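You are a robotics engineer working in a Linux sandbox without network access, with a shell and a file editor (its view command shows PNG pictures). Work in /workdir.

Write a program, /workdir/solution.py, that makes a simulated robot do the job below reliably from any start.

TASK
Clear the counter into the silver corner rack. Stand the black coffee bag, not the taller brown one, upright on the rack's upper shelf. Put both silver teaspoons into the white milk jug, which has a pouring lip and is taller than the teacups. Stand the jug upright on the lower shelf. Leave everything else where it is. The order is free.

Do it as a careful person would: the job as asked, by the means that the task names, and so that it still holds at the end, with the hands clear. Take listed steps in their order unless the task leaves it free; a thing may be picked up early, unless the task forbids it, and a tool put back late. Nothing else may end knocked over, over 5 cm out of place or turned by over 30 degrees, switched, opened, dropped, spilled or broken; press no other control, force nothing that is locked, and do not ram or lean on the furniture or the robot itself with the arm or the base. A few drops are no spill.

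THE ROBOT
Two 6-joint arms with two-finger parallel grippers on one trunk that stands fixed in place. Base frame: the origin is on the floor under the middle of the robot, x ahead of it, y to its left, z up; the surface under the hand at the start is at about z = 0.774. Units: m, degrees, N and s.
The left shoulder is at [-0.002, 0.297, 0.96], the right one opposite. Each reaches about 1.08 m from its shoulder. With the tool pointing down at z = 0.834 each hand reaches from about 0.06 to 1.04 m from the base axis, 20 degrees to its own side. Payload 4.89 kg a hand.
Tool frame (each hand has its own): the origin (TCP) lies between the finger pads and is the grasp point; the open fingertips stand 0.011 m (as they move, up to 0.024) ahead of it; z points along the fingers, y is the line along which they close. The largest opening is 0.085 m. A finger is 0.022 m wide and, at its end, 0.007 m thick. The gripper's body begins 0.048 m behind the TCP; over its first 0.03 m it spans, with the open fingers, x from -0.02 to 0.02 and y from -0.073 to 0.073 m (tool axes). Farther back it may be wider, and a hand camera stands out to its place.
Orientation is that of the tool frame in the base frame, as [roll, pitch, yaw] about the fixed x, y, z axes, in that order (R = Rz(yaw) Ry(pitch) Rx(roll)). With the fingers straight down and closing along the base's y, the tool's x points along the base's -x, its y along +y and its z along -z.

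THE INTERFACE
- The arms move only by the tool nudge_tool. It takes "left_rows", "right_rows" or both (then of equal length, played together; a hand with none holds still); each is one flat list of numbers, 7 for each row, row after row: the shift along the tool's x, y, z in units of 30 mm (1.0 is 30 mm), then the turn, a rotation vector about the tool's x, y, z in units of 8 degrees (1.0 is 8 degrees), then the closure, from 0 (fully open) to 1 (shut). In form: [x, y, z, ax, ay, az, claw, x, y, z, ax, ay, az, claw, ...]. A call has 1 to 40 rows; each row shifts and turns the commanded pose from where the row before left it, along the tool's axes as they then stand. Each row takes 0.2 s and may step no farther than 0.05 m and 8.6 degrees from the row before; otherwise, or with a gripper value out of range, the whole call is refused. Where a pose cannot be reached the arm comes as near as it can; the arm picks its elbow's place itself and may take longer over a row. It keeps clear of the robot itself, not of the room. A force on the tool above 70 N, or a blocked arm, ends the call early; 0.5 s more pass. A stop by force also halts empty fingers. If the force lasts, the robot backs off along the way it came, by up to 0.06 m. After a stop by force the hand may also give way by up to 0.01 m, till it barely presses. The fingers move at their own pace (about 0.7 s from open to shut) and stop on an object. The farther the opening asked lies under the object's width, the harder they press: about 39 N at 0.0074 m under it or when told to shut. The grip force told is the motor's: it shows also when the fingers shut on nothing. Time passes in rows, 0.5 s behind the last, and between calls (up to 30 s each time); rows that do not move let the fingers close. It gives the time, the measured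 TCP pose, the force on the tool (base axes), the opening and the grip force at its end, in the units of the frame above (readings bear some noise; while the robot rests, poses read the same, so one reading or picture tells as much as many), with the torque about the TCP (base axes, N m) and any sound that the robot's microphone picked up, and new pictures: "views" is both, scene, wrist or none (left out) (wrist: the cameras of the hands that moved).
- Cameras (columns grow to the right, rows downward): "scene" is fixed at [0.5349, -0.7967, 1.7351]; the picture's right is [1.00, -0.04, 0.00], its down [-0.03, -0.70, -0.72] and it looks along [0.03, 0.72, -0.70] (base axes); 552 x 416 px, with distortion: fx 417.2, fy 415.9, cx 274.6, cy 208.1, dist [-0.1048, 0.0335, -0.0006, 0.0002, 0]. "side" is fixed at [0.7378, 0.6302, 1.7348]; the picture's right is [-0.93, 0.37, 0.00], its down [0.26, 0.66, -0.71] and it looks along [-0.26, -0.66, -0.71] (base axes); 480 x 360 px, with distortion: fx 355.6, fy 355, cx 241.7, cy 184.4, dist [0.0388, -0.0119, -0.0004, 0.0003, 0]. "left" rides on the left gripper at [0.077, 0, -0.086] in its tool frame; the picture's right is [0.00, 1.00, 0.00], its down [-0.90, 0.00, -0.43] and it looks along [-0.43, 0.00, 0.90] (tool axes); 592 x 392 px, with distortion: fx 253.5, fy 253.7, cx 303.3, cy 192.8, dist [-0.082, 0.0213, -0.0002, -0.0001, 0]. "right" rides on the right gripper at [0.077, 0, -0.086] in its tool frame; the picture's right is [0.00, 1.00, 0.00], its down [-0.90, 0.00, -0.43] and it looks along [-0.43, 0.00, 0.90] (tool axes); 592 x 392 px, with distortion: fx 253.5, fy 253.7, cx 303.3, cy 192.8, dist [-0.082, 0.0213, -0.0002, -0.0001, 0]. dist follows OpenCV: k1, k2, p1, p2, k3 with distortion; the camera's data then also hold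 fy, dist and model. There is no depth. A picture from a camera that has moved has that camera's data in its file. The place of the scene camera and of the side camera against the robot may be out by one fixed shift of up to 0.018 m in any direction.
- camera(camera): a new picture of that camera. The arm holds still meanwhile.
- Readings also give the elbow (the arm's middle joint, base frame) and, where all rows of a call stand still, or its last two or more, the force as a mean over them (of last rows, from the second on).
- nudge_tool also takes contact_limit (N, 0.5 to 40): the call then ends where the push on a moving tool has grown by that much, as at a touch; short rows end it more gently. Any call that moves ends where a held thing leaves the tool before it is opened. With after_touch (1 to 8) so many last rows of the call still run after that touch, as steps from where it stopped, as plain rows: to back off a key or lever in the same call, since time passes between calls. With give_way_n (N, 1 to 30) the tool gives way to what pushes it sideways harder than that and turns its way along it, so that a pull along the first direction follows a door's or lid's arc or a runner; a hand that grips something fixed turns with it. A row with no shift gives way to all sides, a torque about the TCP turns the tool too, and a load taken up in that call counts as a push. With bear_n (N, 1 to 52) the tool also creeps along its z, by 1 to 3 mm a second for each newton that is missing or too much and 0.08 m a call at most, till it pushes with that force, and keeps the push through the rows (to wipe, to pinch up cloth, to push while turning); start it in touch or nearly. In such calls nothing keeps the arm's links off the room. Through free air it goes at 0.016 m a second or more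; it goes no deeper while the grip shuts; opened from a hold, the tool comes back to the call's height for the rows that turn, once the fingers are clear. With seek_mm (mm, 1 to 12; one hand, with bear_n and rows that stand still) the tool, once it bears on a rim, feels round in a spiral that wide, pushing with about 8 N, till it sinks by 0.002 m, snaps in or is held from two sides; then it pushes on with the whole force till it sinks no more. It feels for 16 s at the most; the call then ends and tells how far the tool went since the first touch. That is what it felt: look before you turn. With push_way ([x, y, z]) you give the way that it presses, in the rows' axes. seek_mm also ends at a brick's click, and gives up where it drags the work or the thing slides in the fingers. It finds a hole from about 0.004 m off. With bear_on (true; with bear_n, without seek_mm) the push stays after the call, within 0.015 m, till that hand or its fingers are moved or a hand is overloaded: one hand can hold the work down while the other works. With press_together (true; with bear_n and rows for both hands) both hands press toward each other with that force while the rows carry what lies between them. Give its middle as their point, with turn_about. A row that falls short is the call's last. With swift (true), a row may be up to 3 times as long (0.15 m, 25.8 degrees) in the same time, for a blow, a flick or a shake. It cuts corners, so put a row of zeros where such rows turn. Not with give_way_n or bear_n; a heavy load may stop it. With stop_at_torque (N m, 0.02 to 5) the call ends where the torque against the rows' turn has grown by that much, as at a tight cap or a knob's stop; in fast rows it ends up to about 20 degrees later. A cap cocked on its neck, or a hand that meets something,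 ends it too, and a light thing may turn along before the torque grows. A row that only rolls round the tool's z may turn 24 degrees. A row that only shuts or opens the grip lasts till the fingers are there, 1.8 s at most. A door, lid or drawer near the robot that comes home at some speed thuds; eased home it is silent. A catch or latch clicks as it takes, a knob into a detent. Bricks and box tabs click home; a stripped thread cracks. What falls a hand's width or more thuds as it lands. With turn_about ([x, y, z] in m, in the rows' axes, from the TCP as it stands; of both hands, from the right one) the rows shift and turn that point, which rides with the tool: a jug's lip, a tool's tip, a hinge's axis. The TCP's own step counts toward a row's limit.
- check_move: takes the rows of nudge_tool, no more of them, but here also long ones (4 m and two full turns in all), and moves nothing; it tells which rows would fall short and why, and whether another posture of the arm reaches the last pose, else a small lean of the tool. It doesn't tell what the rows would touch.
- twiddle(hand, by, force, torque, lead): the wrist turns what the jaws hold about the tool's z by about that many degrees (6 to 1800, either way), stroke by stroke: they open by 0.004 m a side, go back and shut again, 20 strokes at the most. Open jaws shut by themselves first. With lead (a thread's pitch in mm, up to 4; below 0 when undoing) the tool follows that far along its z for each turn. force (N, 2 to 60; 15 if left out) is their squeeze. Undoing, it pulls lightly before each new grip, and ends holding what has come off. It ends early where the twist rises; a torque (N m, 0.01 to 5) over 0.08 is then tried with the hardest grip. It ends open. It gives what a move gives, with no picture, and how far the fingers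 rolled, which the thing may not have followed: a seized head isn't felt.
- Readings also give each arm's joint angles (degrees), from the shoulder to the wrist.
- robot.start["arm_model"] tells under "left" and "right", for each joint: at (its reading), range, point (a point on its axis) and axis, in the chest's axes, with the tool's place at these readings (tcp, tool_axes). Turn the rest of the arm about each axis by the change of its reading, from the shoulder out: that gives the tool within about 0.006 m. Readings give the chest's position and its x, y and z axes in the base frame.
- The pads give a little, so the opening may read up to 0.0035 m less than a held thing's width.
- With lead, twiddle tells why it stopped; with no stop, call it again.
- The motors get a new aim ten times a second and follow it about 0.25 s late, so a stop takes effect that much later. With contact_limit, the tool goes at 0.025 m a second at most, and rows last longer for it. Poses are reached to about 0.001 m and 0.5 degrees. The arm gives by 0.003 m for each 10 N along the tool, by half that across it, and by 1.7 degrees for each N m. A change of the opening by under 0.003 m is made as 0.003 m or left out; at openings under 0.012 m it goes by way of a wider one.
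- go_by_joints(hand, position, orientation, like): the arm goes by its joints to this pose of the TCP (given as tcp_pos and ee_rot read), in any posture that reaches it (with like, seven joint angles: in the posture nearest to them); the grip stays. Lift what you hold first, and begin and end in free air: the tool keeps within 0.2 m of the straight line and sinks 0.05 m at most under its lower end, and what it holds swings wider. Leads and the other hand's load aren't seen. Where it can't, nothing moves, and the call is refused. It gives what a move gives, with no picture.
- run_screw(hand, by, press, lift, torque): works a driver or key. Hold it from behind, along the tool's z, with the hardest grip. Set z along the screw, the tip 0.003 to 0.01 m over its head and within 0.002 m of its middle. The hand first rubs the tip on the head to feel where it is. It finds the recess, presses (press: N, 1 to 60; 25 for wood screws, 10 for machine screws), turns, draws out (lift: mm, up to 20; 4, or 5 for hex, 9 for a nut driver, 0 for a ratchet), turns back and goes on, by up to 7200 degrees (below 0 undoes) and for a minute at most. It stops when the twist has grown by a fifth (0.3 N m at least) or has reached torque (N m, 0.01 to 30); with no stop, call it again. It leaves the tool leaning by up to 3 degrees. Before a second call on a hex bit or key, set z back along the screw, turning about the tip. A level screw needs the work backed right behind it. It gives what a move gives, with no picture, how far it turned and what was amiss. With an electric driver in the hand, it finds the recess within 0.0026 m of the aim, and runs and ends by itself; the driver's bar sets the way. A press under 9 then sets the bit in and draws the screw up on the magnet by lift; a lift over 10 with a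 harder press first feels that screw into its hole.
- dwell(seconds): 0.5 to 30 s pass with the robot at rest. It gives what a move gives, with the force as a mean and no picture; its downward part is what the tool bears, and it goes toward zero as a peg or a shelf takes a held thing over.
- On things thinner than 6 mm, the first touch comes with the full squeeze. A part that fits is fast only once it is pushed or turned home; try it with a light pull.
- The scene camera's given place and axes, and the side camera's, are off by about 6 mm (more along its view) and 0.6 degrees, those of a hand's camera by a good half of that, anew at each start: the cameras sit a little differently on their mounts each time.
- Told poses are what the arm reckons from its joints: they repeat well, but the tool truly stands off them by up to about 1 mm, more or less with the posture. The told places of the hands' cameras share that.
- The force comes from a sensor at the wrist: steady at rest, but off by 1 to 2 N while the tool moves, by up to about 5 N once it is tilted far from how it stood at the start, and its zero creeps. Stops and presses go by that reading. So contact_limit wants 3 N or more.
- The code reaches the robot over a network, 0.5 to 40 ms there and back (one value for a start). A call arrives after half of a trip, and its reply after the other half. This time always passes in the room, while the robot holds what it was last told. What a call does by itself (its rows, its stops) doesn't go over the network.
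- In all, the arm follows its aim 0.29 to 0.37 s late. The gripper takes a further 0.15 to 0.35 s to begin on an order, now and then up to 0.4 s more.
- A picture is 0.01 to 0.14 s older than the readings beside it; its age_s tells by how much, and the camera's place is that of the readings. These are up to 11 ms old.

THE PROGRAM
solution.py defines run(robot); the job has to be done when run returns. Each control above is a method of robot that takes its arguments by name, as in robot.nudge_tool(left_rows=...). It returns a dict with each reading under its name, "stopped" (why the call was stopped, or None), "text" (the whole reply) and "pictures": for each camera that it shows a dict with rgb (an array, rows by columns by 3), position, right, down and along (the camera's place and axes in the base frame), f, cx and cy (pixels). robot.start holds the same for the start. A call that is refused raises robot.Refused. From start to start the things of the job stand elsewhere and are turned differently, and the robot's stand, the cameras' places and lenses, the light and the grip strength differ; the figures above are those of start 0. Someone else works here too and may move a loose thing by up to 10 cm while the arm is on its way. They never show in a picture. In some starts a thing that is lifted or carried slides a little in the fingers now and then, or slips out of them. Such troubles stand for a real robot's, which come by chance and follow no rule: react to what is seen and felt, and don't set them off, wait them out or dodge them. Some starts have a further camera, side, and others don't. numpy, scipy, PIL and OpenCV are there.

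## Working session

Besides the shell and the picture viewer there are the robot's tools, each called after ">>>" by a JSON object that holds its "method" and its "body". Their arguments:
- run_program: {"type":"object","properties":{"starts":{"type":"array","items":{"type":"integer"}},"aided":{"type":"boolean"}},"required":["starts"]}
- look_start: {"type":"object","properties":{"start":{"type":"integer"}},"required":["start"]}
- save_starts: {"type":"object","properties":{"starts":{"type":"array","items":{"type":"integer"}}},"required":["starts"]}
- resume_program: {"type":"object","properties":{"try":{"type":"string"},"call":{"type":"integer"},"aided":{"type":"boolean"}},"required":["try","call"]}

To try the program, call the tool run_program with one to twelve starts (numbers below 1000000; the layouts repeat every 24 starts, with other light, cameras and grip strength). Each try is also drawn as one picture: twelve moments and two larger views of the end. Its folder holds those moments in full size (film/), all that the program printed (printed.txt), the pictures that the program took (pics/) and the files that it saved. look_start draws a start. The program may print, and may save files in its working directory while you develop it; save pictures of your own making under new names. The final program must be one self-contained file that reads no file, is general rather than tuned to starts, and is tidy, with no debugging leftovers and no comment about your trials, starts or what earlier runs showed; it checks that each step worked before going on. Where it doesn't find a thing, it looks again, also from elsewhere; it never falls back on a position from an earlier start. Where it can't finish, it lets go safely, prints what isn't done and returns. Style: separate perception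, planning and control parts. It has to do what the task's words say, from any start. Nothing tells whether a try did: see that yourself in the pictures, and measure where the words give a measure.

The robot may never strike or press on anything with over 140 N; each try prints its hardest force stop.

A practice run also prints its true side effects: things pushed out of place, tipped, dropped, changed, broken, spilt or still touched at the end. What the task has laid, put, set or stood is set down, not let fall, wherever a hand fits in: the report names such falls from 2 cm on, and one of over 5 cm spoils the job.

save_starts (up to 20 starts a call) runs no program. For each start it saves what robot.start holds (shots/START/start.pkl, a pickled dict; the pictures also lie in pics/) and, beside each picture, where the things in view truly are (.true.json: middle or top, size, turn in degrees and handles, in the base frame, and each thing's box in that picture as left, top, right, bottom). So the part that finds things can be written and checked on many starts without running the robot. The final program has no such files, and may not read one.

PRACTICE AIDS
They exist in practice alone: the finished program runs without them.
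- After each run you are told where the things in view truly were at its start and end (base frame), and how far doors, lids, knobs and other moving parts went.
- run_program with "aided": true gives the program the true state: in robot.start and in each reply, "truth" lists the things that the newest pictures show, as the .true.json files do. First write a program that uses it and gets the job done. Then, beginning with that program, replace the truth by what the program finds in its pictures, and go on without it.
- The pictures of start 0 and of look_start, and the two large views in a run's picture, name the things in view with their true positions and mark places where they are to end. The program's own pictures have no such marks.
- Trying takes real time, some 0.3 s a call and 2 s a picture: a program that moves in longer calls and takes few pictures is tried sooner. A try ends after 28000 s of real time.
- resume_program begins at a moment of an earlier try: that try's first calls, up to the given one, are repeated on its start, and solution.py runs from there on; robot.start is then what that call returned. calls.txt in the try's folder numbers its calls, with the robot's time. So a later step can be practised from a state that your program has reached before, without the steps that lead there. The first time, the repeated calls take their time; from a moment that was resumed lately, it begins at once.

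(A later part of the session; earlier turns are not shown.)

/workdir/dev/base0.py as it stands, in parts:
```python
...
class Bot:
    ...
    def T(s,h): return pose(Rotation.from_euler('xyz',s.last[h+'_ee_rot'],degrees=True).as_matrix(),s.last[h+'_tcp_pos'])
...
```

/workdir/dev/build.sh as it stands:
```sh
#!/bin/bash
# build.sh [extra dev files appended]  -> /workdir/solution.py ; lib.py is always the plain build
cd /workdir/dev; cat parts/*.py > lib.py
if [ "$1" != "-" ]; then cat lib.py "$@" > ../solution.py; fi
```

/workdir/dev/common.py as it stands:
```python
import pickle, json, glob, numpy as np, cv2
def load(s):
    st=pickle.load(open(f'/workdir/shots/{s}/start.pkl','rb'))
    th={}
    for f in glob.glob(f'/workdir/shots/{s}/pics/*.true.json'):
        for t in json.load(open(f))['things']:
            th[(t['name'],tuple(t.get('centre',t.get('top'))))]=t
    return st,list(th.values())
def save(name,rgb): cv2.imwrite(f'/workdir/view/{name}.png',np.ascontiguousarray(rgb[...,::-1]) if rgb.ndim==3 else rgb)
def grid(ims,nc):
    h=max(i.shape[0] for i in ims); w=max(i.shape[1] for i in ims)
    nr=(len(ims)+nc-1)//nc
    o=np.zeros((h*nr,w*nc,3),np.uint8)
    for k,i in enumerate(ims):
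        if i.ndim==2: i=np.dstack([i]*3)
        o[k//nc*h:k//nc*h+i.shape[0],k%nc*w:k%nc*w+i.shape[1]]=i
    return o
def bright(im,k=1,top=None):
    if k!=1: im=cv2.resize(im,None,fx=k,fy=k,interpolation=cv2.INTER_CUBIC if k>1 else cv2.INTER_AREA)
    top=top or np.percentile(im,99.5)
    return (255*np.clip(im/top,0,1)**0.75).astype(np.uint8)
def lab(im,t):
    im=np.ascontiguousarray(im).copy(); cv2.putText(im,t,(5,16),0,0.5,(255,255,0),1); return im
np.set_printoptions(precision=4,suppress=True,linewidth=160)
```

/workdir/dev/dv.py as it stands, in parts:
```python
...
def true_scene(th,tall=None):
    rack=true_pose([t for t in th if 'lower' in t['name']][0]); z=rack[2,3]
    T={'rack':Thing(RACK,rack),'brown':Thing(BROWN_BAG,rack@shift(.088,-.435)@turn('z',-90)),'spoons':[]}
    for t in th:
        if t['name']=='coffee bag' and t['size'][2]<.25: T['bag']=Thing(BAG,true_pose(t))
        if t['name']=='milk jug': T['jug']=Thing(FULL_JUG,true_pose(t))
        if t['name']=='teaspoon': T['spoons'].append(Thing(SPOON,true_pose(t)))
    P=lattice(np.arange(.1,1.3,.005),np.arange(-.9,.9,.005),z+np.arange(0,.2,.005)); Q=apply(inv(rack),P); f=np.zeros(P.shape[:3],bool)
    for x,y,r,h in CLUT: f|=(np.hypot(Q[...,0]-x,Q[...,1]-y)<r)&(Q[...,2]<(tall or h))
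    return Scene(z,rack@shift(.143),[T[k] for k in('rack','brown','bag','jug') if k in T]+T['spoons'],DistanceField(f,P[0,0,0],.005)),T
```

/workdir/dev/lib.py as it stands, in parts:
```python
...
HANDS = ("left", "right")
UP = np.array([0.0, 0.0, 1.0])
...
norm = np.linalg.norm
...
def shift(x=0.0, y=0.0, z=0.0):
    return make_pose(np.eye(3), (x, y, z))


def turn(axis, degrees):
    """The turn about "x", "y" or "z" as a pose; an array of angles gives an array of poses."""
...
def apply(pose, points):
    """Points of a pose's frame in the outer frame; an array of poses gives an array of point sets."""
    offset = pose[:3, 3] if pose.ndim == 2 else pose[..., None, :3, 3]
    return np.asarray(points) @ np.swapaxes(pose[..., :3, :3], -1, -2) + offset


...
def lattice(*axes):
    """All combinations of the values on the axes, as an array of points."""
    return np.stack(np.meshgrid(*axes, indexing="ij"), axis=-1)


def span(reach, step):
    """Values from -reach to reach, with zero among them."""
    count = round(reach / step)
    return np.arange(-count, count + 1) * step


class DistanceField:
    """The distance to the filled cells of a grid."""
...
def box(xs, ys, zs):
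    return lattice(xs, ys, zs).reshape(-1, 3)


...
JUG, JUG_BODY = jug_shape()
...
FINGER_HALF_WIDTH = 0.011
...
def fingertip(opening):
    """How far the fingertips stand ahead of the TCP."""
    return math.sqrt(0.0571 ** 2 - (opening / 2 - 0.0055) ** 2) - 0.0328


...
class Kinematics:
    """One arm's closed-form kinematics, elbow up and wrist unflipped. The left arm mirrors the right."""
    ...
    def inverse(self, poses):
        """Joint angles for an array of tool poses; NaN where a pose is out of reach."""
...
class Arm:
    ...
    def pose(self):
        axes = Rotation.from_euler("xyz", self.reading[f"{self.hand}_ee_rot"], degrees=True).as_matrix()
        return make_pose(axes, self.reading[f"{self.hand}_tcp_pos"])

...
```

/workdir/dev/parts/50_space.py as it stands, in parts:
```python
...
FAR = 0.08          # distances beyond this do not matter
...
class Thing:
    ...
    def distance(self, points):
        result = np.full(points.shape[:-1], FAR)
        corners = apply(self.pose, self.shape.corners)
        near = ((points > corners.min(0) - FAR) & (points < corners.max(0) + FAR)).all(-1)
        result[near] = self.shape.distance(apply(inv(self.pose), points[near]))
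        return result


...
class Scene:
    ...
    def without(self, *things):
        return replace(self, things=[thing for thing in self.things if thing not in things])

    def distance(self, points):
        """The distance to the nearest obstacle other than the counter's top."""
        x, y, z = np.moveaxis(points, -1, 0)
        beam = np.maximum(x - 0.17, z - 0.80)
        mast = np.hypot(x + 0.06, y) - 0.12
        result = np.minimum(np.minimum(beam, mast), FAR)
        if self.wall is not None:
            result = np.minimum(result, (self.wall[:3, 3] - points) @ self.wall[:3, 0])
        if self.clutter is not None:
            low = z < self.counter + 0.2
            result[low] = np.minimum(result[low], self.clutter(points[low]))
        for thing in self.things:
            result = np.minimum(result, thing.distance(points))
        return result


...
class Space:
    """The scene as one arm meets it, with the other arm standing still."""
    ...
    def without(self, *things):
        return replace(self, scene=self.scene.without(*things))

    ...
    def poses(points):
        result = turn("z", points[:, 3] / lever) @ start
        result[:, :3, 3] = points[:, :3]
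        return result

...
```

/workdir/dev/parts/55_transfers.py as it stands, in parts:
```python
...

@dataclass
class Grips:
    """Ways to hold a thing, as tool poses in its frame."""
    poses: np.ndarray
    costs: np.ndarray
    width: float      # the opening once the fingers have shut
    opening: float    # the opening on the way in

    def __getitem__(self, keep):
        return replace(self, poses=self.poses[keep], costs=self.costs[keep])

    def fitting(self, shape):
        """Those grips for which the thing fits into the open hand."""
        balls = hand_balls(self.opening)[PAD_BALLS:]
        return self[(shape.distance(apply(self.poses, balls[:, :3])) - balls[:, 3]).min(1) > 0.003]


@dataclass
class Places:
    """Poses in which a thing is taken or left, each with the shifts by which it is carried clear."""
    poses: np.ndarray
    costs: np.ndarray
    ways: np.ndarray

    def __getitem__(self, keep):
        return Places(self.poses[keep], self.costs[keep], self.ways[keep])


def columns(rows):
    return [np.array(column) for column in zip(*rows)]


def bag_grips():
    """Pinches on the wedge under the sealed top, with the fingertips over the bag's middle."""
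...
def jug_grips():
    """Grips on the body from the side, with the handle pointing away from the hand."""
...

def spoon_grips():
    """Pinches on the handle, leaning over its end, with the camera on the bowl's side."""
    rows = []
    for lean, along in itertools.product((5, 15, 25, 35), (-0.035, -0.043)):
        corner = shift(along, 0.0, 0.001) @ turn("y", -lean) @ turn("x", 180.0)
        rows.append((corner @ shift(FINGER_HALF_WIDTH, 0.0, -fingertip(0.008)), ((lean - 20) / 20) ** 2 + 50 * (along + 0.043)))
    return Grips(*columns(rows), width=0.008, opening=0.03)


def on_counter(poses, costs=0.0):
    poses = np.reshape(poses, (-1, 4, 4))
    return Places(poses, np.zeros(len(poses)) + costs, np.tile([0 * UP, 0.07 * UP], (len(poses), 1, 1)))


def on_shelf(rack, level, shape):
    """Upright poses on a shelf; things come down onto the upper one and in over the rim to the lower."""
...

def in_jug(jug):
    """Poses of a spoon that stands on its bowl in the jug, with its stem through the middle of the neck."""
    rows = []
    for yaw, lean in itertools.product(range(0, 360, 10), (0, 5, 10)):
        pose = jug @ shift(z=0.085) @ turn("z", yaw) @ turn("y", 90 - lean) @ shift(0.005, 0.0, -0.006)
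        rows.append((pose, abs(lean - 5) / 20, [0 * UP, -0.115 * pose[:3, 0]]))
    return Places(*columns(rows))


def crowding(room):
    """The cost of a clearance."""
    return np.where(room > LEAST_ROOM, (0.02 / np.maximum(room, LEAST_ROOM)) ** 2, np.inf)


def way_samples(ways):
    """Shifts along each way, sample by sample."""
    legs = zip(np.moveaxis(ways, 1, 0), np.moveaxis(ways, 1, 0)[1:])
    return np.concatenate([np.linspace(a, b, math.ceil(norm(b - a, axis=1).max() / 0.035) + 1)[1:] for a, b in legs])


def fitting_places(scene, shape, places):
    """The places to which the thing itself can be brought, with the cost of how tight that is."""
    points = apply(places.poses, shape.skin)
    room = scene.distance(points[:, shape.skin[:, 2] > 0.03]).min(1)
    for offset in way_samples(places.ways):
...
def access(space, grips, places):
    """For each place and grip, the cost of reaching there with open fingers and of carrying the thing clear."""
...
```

```bash
cd /workdir/dev; export OMP_NUM_THREADS=1 OPENBLAS_NUM_THREADS=1; ./build.sh -; python t10.py 0 1 2
```

```text
{'bag': 570, 'jug': 82, 'spoon': 8} 0.2959141731262207 710 369 33
0.7251870632171631
75 [0.004 0.004 0.004 0.004 0.004 0.004 0.004 0.004 0.004 0.004 0.004 0.004 0.007 0.007 0.009 0.009 0.009 0.009 0.009 0.009 0.009 0.009 0.009 0.009 0.009 0.009
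 0.009 0.009 0.009 0.009 0.009 0.009 0.009 0.009 0.02  0.02  0.022 0.022 0.013 0.013 0.013 0.013 0.012 0.012 0.012 0.012 0.012 0.012 0.012 0.012 0.042 0.042
 0.042 0.02  0.01  0.055 0.055 0.058 0.058 0.058 0.055 0.055 0.055 0.06  0.06  0.06  0.06  0.06  0.06  0.075 0.075 0.075 0.07  0.07  0.07 ]
0 | bag | 169 | left nopick | right pick 0.2 place 0.5(0.4) pitch 57 az 35 cam up h 0.212 | 0.2 0.4s
0 | spoon | 108 | left pick 0.9 place 5.8(0.2) pitch 35 az 65 cam down h 0.028 | right pick 1.3 place 5.8(0.2) pitch 35 az 75 cam down h 0.028 | 0.0 0.1s
0 | spoon | 108 | left nopick | right nopick | 0.0 0.0s
0 | jug | 612 | left pick 1.7 place 4.1(1.3) pitch 30 az 14 cam down h 0.064 | right pick 12.6 place inf(2.0) pitch 22 az -46 cam up h 0.050 | 0.4 0.6s
1 | bag | 169 | left nopick | right nopick | 0.1 0.1s
1 | spoon | 108 | left pick 1.3 place 3.6(0.2) pitch 45 az -139 cam down h 0.027 | right pick 1.3 place 3.6(0.2) pitch 45 az -59 cam down h 0.027 | 0.0 0.1s
1 | spoon | 108 | left pick 1.4 place 3.6(0.2) pitch 45 az -139 cam down h 0.027 | right pick 3.2 place 3.6(0.2) pitch 45 az -59 cam down h 0.027 | 0.0 0.1s
1 | jug | 612 | left pick 2.8 place 4.1(1.3) pitch 30 az 13 cam down h 0.064 | right nopick | 0.4 0.9s
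2 | bag | 169 | left nopick | right nopick | 0.1 0.1s
2 | spoon | 108 | left pick 1.4 place 3.6(0.2) pitch 45 az 21 cam down h 0.027 | right pick 1.4 place 3.6(0.2) pitch 45 az 21 cam down h 0.027 | 0.0 0.1s
2 | spoon | 108 | left pick 1.4 place 3.6(0.2) pitch 45 az 21 cam down h 0.027 | right pick 1.4 place 3.6(0.2) pitch 45 az 21 cam down h 0.027 | 0.0 0.1s
2 | jug | 612 | left pick 3.7 place 5.1(2.0) pitch 22 az 43 cam down h 0.078 | right nopick | 0.5 0.9s
```

```bash
cd /workdir/dev; export OMP_NUM_THREADS=1 OPENBLAS_NUM_THREADS=1; python t10.py $(seq 3 23) | sed 's/pitch/p/g; s/ cam//g; s/pick //g; s/place //g' | cut -c1-150; python - <<'E'
from dv import *
st,th=load(0); sc,T=true_scene(th); g=spoon_grips()
for h in HANDS:
    K=Kinematics(h,st['arm_model'][h],shift(*st['chest position'])); print(K.limits.T); K.limits[:]=(-999,999)
    print(K.inverse(T['spoons'][1].pose@g.poses))
E
```

```text
{'bag': 570, 'jug': 82, 'spoon': 8} 0.24863862991333008 710 369 33
0.6258230209350586
3 | bag | 169 | left 6.2 0.5(0.4) p 19 az -29 down h 0.211 | right 0.4 0.4(0.4) p 48 az -2 up h 0.209 | 0.2 0.5s
3 | spoon | 108 | left 1.4 3.6(0.2) p 45 az -144 down h 0.027 | right 1.4 3.6(0.2) p 45 az 86 down h 0.027 | 0.0 0.2s
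3 | spoon | 108 | left 1.4 3.6(0.2) p 45 az -144 down h 0.027 | right 1.9 3.6(0.2) p 45 az 86 down h 0.027 | 0.0 0.1s
3 | jug | 612 | left 1.3 4.1(1.3) p 30 az 11 down h 0.064 | right 2.2 3.9(1.2) p 30 az 41 down h 0.064 | 0.4 1.4s
4 | bag | 169 | left no| right 0.4 0.4(0.4) p 48 az -1 down h 0.209 | 0.1 0.3s
4 | spoon | 108 | left 1.4 3.6(0.2) p 45 az -92 down h 0.027 | right 1.4 3.6(0.2) p 45 az -92 down h 0.027 | 0.0 0.1s
4 | spoon | 108 | left 2.1 11.1(0.0) p 20 az -72 down h 0.027 | right 1.5 inf(0.2) p 5 az -92 down h 0.026 | 0.0 0.0s
4 | jug | 612 | left no| right 2.4 6.9(2.0) p 22 az 72 down h 0.078 | 0.4 0.9s
5 | bag | 169 | left no| right 2.9 3.2(2.2) p 59 az 25 down h 0.223 | 0.1 0.1s
5 | spoon | 108 | left 1.4 inf(0.2) p 5 az 21 down h 0.026 | right 1.4 inf(0.2) p 5 az 21 down h 0.026 | 0.0 0.0s
5 | spoon | 108 | left 2.8 3.6(0.2) p 45 az 21 down h 0.027 | right 0.9 11.1(0.0) p 20 az 1 down h 0.027 | 0.0 0.1s
5 | jug | 612 | left 1.3 4.1(1.3) p 30 az 10 down h 0.064 | right no| 0.4 0.7s
6 | bag | 169 | left 1.9 0.4(0.4) p 38 az -8 down h 0.206 | right 0.4 0.4(0.4) p 48 az 32 down h 0.209 | 0.1 0.6s
6 | spoon | 108 | left 1.3 3.6(0.2) p 45 az -135 down h 0.027 | right 1.3 3.6(0.2) p 45 az -85 down h 0.027 | 0.0 0.1s
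6 | spoon | 108 | left 1.3 3.6(0.2) p 45 az -135 down h 0.027 | right 1.3 3.6(0.2) p 45 az -85 down h 0.027 | 0.0 0.1s
6 | jug | 612 | left 18.2 4.1(1.3) p 30 az 19 down h 0.064 | right 6.6 3.9(1.2) p 30 az 49 down h 0.064 | 0.4 0.7s
7 | bag | 169 | left 1.5 0.4(0.4) p 29 az -69 down h 0.203 | right 0.4 0.4(0.4) p 48 az 0 down h 0.209 | 0.1 0.6s
7 | spoon | 108 | left 1.3 3.6(0.2) p 45 az -121 down h 0.027 | right 1.3 3.6(0.2) p 45 az -81 down h 0.027 | 0.0 0.1s
7 | spoon | 108 | left 1.3 3.6(0.2) p 45 az -121 down h 0.027 | right 1.3 3.6(0.2) p 45 az -81 down h 0.027 | 0.0 0.1s
7 | jug | 612 | left 1.6 4.1(1.3) p 30 az 13 down h 0.064 | right 2.4 3.9(1.2) p 30 az 43 down h 0.064 | 0.4 1.5s
8 | bag | 169 | left no| right 0.1 inf(13.6) p 75 az -9 down h 0.215 | 0.1 0.1s
8 | spoon | 108 | left 1.4 3.6(0.2) p 45 az -104 down h 0.027 | right 1.4 3.6(0.2) p 45 az -44 down h 0.027 | 0.0 0.1s
8 | spoon | 108 | left 1.4 3.6(0.2) p 45 az -104 down h 0.027 | right no| 0.0 0.0s
8 | jug | 612 | left 0.7 inf(2.0) p 30 az -39 up h 0.078 | right 1.7 3.9(1.2) p 30 az 21 down h 0.064 | 0.4 1.0s
9 | bag | 169 | left no| right 0.2 0.4(0.4) p 57 az 34 down h 0.212 | 0.1 0.3s
9 | spoon | 108 | left 1.3 3.6(0.2) p 45 az -11 down h 0.027 | right 1.3 3.6(0.2) p 45 az -11 down h 0.027 | 0.0 0.1s
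9 | spoon | 108 | left 1.5 inf(0.2) p 5 az -11 down h 0.026 | right 1.8 inf(0.2) p 5 az -11 down h 0.026 | 0.0 0.0s
9 | jug | 612 | left no| right 0.8 inf(2.0) p 30 az -32 up h 0.064 | 0.4 0.7s
10 | bag | 169 | left no| right 0.4 0.5(0.4) p 48 az 44 down h 0.209 | 0.1 0.2s
10 | spoon | 108 | left no| right no| 0.0 0.0s
10 | spoon | 108 | left no| right no| 0.0 0.0s
10 | jug | 612 | left 1.2 4.1(1.3) p 30 az 16 down h 0.064 | right 1.2 3.9(1.2) p 30 az 46 down h 0.064 | 0.4 2.1s
11 | bag | 169 | left no| right 0.4 0.4(0.4) p 48 az 41 up h 0.209 | 0.1 0.3s
11 | spoon | 108 | left 1.3 3.6(0.2) p 45 az -141 down h 0.027 | right 1.3 3.6(0.2) p 45 az -71 down h 0.027 | 0.0 0.1s
11 | spoon | 108 | left 1.3 3.6(0.2) p 45 az -141 down h 0.027 | right 0.8 5.8(0.2) p 35 az -11 down h 0.028 | 0.0 0.1s
11 | jug | 612 | left 1.2 4.1(1.3) p 30 az 13 down h 0.064 | right 1.6 3.9(1.2) p 30 az 43 down h 0.064 | 0.4 1.9s
12 | bag | 169 | left 3.9 0.9(0.7) p 57 az -3 down h 0.215 | right 1.2 0.6(0.4) p 19 az 43 down h 0.199 | 0.1 0.2s
12 | spoon | 108 | left 0.8 5.8(0.2) p 35 az -44 down h 0.028 | right 2.0 5.8(0.2) p 35 az 6 down h 0.028 | 0.0 0.1s
12 | spoon | 108 | left 1.3 3.6(0.2) p 45 az -44 down h 0.027 | right 1.3 3.6(0.2) p 45 az -14 down h 0.027 | 0.0 0.1s
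12 | jug | 612 | left 4.0 4.0(1.2) p 30 az 33 down h 0.064 | right 3.9 3.9(1.2) p 30 az 63 down h 0.064 | 0.4 0.8s
13 | bag | 169 | left no| right 0.4 0.4(0.4) p 48 az 27 down h 0.209 | 0.1 0.3s
13 | spoon | 108 | left 1.5 inf(0.2) p 5 az -88 down h 0.026 | right 1.6 inf(0.2) p 5 az -88 down h 0.026 | 0.0 0.0s
13 | spoon | 108 | left 1.4 3.6(0.2) p 45 az -88 down h 0.027 | right 1.4 3.6(0.2) p 45 az -78 down h 0.027 | 0.0 0.1s
13 | jug | 612 | left 1.5 4.1(1.3) p 30 az 14 down h 0.064 | right 1.3 3.9(1.2) p 30 az 44 down h 0.064 | 0.4 1.9s
14 | bag | 169 | left no| right 0.2 0.4(0.4) p 57 az 8 down h 0.212 | 0.1 0.4s
14 | spoon | 108 | left 1.3 3.6(0.2) p 45 az -145 down h 0.027 | right 1.3 3.6(0.2) p 45 az -75 down h 0.027 | 0.0 0.1s
14 | spoon | 108 | left 1.4 3.6(0.2) p 45 az -145 down h 0.027 | right no| 0.0 0.1s
14 | jug | 612 | left 1.2 4.1(1.3) p 30 az 14 down h 0.064 | right 1.9 3.9(1.2) p 30 az 44 down h 0.064 | 0.4 1.4s
15 | bag | 169 | left no| right 0.4 0.4(0.4) p 48 az -1 down h 0.209 | 0.1 0.3s
15 | spoon | 108 | left no| right no| 0.0 0.0s
15 | spoon | 108 | left 2.1 3.6(0.2) p 45 az -128 down h 0.027 | right 0.8 5.8(0.2) p 35 az -88 down h 0.028 | 0.0 0.1s
15 | jug | 612 | left 2.1 4.1(1.3) p 30 az 12 down h 0.064 | right 1.4 3.9(1.2) p 30 az 42 down h 0.064 | 0.4 1.5s
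16 | bag | 169 | left no| right 0.5 0.4(0.4) p 48 az 27 down h 0.209 | 0.1 0.3s
16 | spoon | 108 | left 1.3 3.6(0.2) p 45 az -135 down h 0.027 | right 1.3 3.6(0.2) p 45 az 15 down h 0.027 | 0.0 0.1s
16 | spoon | 108 | left 1.4 3.6(0.2) p 45 az -135 down h 0.027 | right 2.1 3.6(0.2) p 45 az 15 down h 0.027 | 0.0 0.1s
16 | jug | 612 | left 1.6 4.1(1.3) p 30 az 14 down h 0.064 | right 2.3 3.9(1.2) p 30 az 44 down h 0.064 | 0.4 0.9s
17 | bag | 169 | left no| right 0.2 0.4(0.4) p 57 az 5 down h 0.212 | 0.1 0.3s
17 | spoon | 108 | left 1.4 3.6(0.2) p 45 az 63 down h 0.027 | right 1.4 3.6(0.2) p 45 az 63 down h 0.027 | 0.0 0.1s
17 | spoon | 108 | left no| right no| 0.0 0.0s
17 | jug | 612 | left 1.4 4.1(1.3) p 30 az 11 down h 0.064 | right 1.7 3.9(1.2) p 30 az 41 down h 0.064 | 0.4 1.4s
18 | bag | 169 | left no| right 0.4 0.4(0.4) p 48 az 26 down h 0.209 | 0.1 0.3s
18 | spoon | 108 | left no| right no| 0.0 0.0s
18 | spoon | 108 | left no| right no| 0.0 0.0s
18 | jug | 612 | left 1.2 4.1(1.3) p 30 az 13 down h 0.064 | right 5.8 3.9(1.2) p 30 az 43 down h 0.064 | 0.4 1.3s
19 | bag | 169 | left no| right 19.2 0.4(0.4) p 18 az 11 down h 0.202 | 0.1 0.1s
19 | spoon | 108 | left no| right no| 0.0 0.0s
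19 | spoon | 108 | left 1.3 3.6(0.2) p 45 az -108 down h 0.027 | right 1.3 3.6(0.2) p 45 az -58 down h 0.027 | 0.0 0.1s
19 | jug | 612 | left 1.8 4.1(1.3) p 30 az 20 down h 0.064 | right 2.6 3.9(1.2) p 30 az 50 down h 0.064 | 0.4 1.6s
20 | bag | 169 | left no| right 0.8 0.4(0.4) p 29 az -13 down h 0.203 | 0.1 0.2s
20 | spoon | 108 | left no| right 1.4 3.6(0.2) p 45 az -74 down h 0.027 | 0.0 0.0s
20 | spoon | 108 | left no| right no| 0.0 0.0s
20 | jug | 612 | left 0.5 inf(2.0) p 30 az -81 up h 0.064 | right 1.3 3.9(1.2) p 30 az 9 down h 0.064 | 0.4 0.9s
21 | bag | 169 | left no| right no| 0.1 0.1s
21 | spoon | 108 | left 1.8 3.6(0.2) p 45 az -47 down h 0.027 | right 1.8 3.6(0.2) p 45 az -27 down h 0.027 | 0.0 0.1s
21 | spoon | 108 | left no| right no| 0.0 0.0s
21 | jug | 612 | left 0.8 inf(2.0) p 30 az -24 up h 0.064 | right 0.6 inf(2.0) p 30 az 6 up h 0.078 | 0.4 1.1s
22 | bag | 169 | left no| right 0.4 0.8(0.7) p 48 az 30 down h 0.209 | 0.1 0.2s
22 | spoon | 108 | left 1.3 3.6(0.2) p 45 az -59 down h 0.027 | right 1.3 3.6(0.2) p 45 az -49 down h 0.027 | 0.0 0.1s
22 | spoon | 108 | left 1.9 inf(0.2) p 5 az -59 down h 0.026 | right 1.8 inf(0.2) p 5 az -59 down h 0.026 | 0.0 0.0s
22 | jug | 612 | left 1.8 4.1(1.3) p 30 az 17 down h 0.064 | right 1.6 3.9(1.2) p 30 az 47 down h 0.064 | 0.4 1.1s
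23 | bag | 169 | left no| right 1.3 0.4(0.4) p 49 az -7 down h 0.209 | 0.1 0.4s
23 | spoon | 108 | left 0.9 5.8(0.2) p 35 az -3 down h 0.028 | right 0.9 5.8(0.2) p 35 az -3 down h 0.028 | 0.0 0.1s
23 | spoon | 108 | left 1.4 3.6(0.2) p 45 az -3 down h 0.027 | right 1.4 3.6(0.2) p 45 az -3 down h 0.027 | 0.0 0.1s
23 | jug | 612 | left no| right 24.5 7.0(2.0) p 22 az 72 down h 0.078 | 0.4 0.5s
[[-166.  -91.   12.  -62.   14. -171.]
 [ 166.  108.  160.  269.  160.  171.]]
[[ -3.2411 -11.2262 160.6608 150.5416  85.1238 102.8061]
 [ -5.3447 -12.7359 161.4204 149.6113  85.0864 100.695 ]
 [-16.4815 -18.4223 165.1929 146.6417  75.0005  89.5015]
 [-19.0602 -20.695  165.6813 144.1667  75.0219  86.8321]
 [-31.6749 -27.5376 168.2353 133.517   65.9897  72.7962]
 [-34.6181 -30.4841 168.3096 129.3579  66.3905  69.6091]
 [-47.0524 -34.2831 169.395  115.2531  60.5686  53.6828]
 [-50.0239 -36.4346 169.1635 111.3339  61.6157  50.5058]]
[[-166.  -91.   12.  -62.   14. -171.]
 [ 166.  108.  160.  269.  160.  171.]]
[[ 62.4353  46.3106  75.407  118.0902  93.4436 -43.4556]
 [ 62.8583  47.1205  73.841  117.3089  93.4167 -43.0327]
 [ 64.7756  50.9803  65.1828 104.7686  99.8206 -40.2423]
 [ 65.1597  51.9109  63.3583 103.8099  99.7445 -39.8603]
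 [ 66.8245  57.1204  53.1538  90.3998 105.4839 -36.4467]
 [ 67.1753  58.2536  50.8943  89.1826 105.3643 -36.1045]
 [ 68.5714  65.2885  37.9453  74.1578 110.4019 -32.0851]
 [ 68.8947  66.8836  34.7075  72.4105 110.2446 -31.7839]]
```

```bash
cd /workdir/dev; export OMP_NUM_THREADS=1 OPENBLAS_NUM_THREADS=1
python - <<'E'
p='parts/50_space.py'; s=open(p).read()
s=s.replace("np.hypot(x + 0.06, y) - 0.12","np.hypot(x + 0.06, y) - 0.05")
open(p,'w').write(s)
p='parts/55_transfers.py'; s=open(p).read()
a=s.index('def spoon_grips'); b=s.index('def on_counter')
s=s[:a]+'''def spoon_grips():
    """Pinches on the stem. Those that lean over its end reach into the jug; the others serve to turn it round."""
    near_end = itertools.product((-0.036, -0.045), (5, 15, 25, 35), [0], [0])
    near_middle = itertools.product([-0.005], (-30, -15, 0, 15, 30), (-14, 0, 14), (0, 180))
    rows = []
    for along, lean, skew, roll in itertools.chain(near_end, near_middle):
        attitude = turn("x", skew) @ turn("y", -lean) @ turn("x", 180.0) @ turn("z", roll)
        tips = apply(attitude, box((-FINGER_HALF_WIDTH, FINGER_HALF_WIDTH), (-0.02, 0.02), [fingertip(0.008)]))
        lowest = attitude[:3, :3] @ (-FINGER_HALF_WIDTH * np.sign(np.round(attitude[2, 0], 3)), 0.0, fingertip(0.008))
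        pose = shift(along - lowest[0], -lowest[1], 0.001 - tips[:, 2].min()) @ attitude
        rows.append((pose, (lean / 40) ** 2 + abs(skew) / 5 + roll / 180))
    return Grips(*columns(rows), width=0.008, opening=0.026)


'''+s[b:]
a=s.index('def in_jug'); b=s.index('def crowding')
s=s[:a]+'''def in_jug(jug):
    """Poses of a spoon that stands on its bowl in the jug, leaning away from the hand."""
    rows = []
    for yaw, lean in itertools.product(range(0, 360, 10), (4, 10, 16)):
        pose = jug @ shift(z=0.055) @ turn("z", yaw) @ turn("y", 90 - lean) @ shift(-0.026, 0.0, -0.007)
        rows.append((pose, (lean / 12) ** 2, [0 * UP, 0.115 * UP]))
    return Places(*columns(rows))


def stopovers(scene, thing):
    """Poses on bare counter, near and far, where a thing can be put down to be gripped anew."""
    spots = lattice(np.arange(0.3, 1.0, 0.02), span(0.6, 0.02), [scene.counter]).reshape(-1, 3)
    room = np.minimum(scene.unusable(spots), np.where(scene.distance(spots) < FAR, 0.0, 1.0))
    spots = spots[room > 0.085]
    costs = 4 * norm(spots - thing.pose[:3, 3], axis=1) + crowding(room[room > 0.085] - 0.07)
    chosen = []
    for index in np.argsort(costs):
        if all(norm(spots[index] - spots[other]) > 0.09 for other in chosen):
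            chosen.append(index)
    options = list(itertools.product(chosen[:12], range(0, 360, 30)))
    return on_counter([shift(*spots[i]) @ turn("z", yaw) for i, yaw in options], [costs[i] for i, _ in options])


'''+s[b:]
s+='''

@dataclass
class Transfer:
    cost: float
    hand: str = None
    grip: np.ndarray = None
    goal: Places = None


def plan_transfer(spaces, grips, source, goal):
    """The best hand and grip to bring a thing from its source to one of the goal's places."""
    best = Transfer(np.inf)
    for hand, space in spaces.items():
        taking = access(space, grips, source)[0] + grips.costs
        order = np.argsort(taking)[:min(80, np.isfinite(taking).sum())]
        costs = taking[order] + access(space, grips[order], goal).min(0, initial=np.inf)
        if costs.min(initial=np.inf) < best.cost:
            best = Transfer(costs.min(), hand, grips.poses[order[costs.argmin()]], goal)
    return best


def leading_on(spaces, grips, places, goal):
    """The places from which a thing can be brought on to the goal, with the cost of that."""
    grips = grips[np.argsort(grips.costs)[:90]]
    costs = np.full(len(places.poses), np.inf)
    for space in spaces.values():
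        leaving = access(space, grips, goal).min(0, initial=np.inf) + grips.costs
        order = np.argsort(leaving)[:12]
        costs = np.minimum(costs, (access(space, grips[order], places) + leaving[order]).min(1))
    return replace(places, costs=costs)[np.isfinite(costs)]
'''
open(p,'w').write(s)
p='dv.py'; s=open(p).read()
s=s.replace("+T['spoons'],DistanceField(f,P[0,0,0],.005)),T","+T['spoons'],DistanceField(f,P[0,0,0],.005),DistanceField((f|(Q[...,0]<-.645)|(Q[...,0]>.14)|(Q[...,1]>.76)|((Q[...,0]<-.46)&(Q[...,1]<-.44)))[:,:,:1],P[0,0,0],.005)),T")
open(p,'w').write(s)
E
./build.sh -
cat > t10.py <<'E'
from dv import *
import time,sys
G={'bag':bag_grips(),'jug':jug_grips(),'spoon':spoon_grips()}
for s in map(int,sys.argv[1:]):
    st,th=load(s); sc,T=true_scene(th); out=[]; t=time.time()
    K={h:Kinematics(h,st['arm_model'][h],shift(*st['chest position'])) for h in HANDS}
    for name,thing in [('bag',T['bag'])]+[('spoon',x) for x in T['spoons']]+[('jug',T['jug'])]:
        g=G[name]; s2=sc.without(thing)
        if name=='spoon':
            T['jug'].shape=JUG; pl=in_jug(T['jug'].pose)
        else:
            T['jug'].shape=FULL_JUG
            pl=fitting_places(s2,thing.shape,on_shelf(T['rack'].pose,'upper' if name=='bag' else 'lower',thing.shape))
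        sp={h:Space(s2,K[h]) for h in HANDS}
        p=plan_transfer(sp,g,on_counter(thing.pose),pl); o=f'{name} {p.hand} {p.cost:.1f}'
        if p.cost>9:
            via=leading_on(sp,g,stopovers(s2,thing),pl); p=plan_transfer(sp,g,on_counter(thing.pose),via); o+=f' via[{len(via.poses)}] {p.hand} {p.cost:.1f}'
        out.append(o)
        if name=='bag': thing.pose=T['rack'].pose@shift(z=.2635)
        if name=='spoon': sc=s2
    print(s,*out,f'{time.time()-t:.1f}s',sep=' | ')
E
python t10.py $(seq 0 23)
```

```text
0 | bag right 0.7 | spoon left 5.0 | spoon right 13.0 via[133] right 7.1 | jug left 5.8 | 2.6s
1 | bag None inf via[138] None inf | spoon left 5.0 | spoon left 5.1 | jug right 5.5 | 2.5s
2 | bag None inf via[129] None inf | spoon right 5.0 | spoon left 5.0 | jug left 8.8 | 1.6s
3 | bag right 0.8 | spoon right 5.0 | spoon left 5.0 | jug left 5.4 | 2.1s
4 | bag right 0.8 | spoon left 5.0 | spoon right 5.0 | jug left 5.4 | 2.1s
5 | bag right 6.2 | spoon left 5.0 | spoon left 6.4 | jug left 5.4 | 1.1s
6 | bag right 0.8 | spoon right 5.0 | spoon right 5.0 | jug right 5.6 | 2.7s
7 | bag right 0.8 | spoon right 5.0 | spoon left 5.0 | jug left 5.7 | 3.0s
8 | bag None inf via[133] right 1.6 | spoon left 5.0 | spoon left 5.0 | jug right 5.7 | 2.8s
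9 | bag right 0.7 | spoon left 5.0 | spoon right 5.0 | jug None inf via[135] right 6.7 | 4.3s
10 | bag right 0.9 | spoon left 6.6 | spoon None inf via[131] right 7.1 | jug right 5.1 | 3.2s
11 | bag right 0.9 | spoon left 5.0 | spoon left 5.0 | jug left 5.3 | 2.7s
12 | bag right 1.8 | spoon left 5.0 | spoon right 5.0 | jug right 7.9 | 1.4s
13 | bag right 0.9 | spoon left 6.7 | spoon right 5.0 | jug right 5.2 | 2.7s
14 | bag right 0.7 | spoon left 5.0 | spoon left 5.0 | jug left 5.3 | 2.8s
15 | bag right 0.8 | spoon left 6.6 | spoon left 5.7 | jug right 5.4 | 2.6s
16 | bag right 0.9 | spoon left 5.0 | spoon left 5.1 | jug right 5.6 | 2.5s
17 | bag right 0.7 | spoon left 5.0 | spoon None inf via[123] left 7.4 | jug left 5.5 | 3.1s
18 | bag right 0.9 | spoon left 12.9 via[139] left 7.1 | spoon right 5.0 | jug left 5.3 | 3.1s
19 | bag right 19.6 via[134] right 21.2 | spoon left 5.0 | spoon right 5.0 | jug left 5.9 | 2.8s
20 | bag right 1.3 | spoon right 5.0 | spoon None inf via[110] left 9.0 | jug right 5.2 | 1.8s
21 | bag None inf via[134] None inf | spoon left 5.5 | spoon right 7.6 | jug None inf via[132] right 6.4 | 5.0s
22 | bag right 1.2 | spoon right 5.0 | spoon right 5.0 | jug right 5.6 | 1.8s
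23 | bag right 1.7 | spoon right 5.0 | spoon left 5.0 | jug right 31.5 via[126] right 9.5 | 3.9s
```

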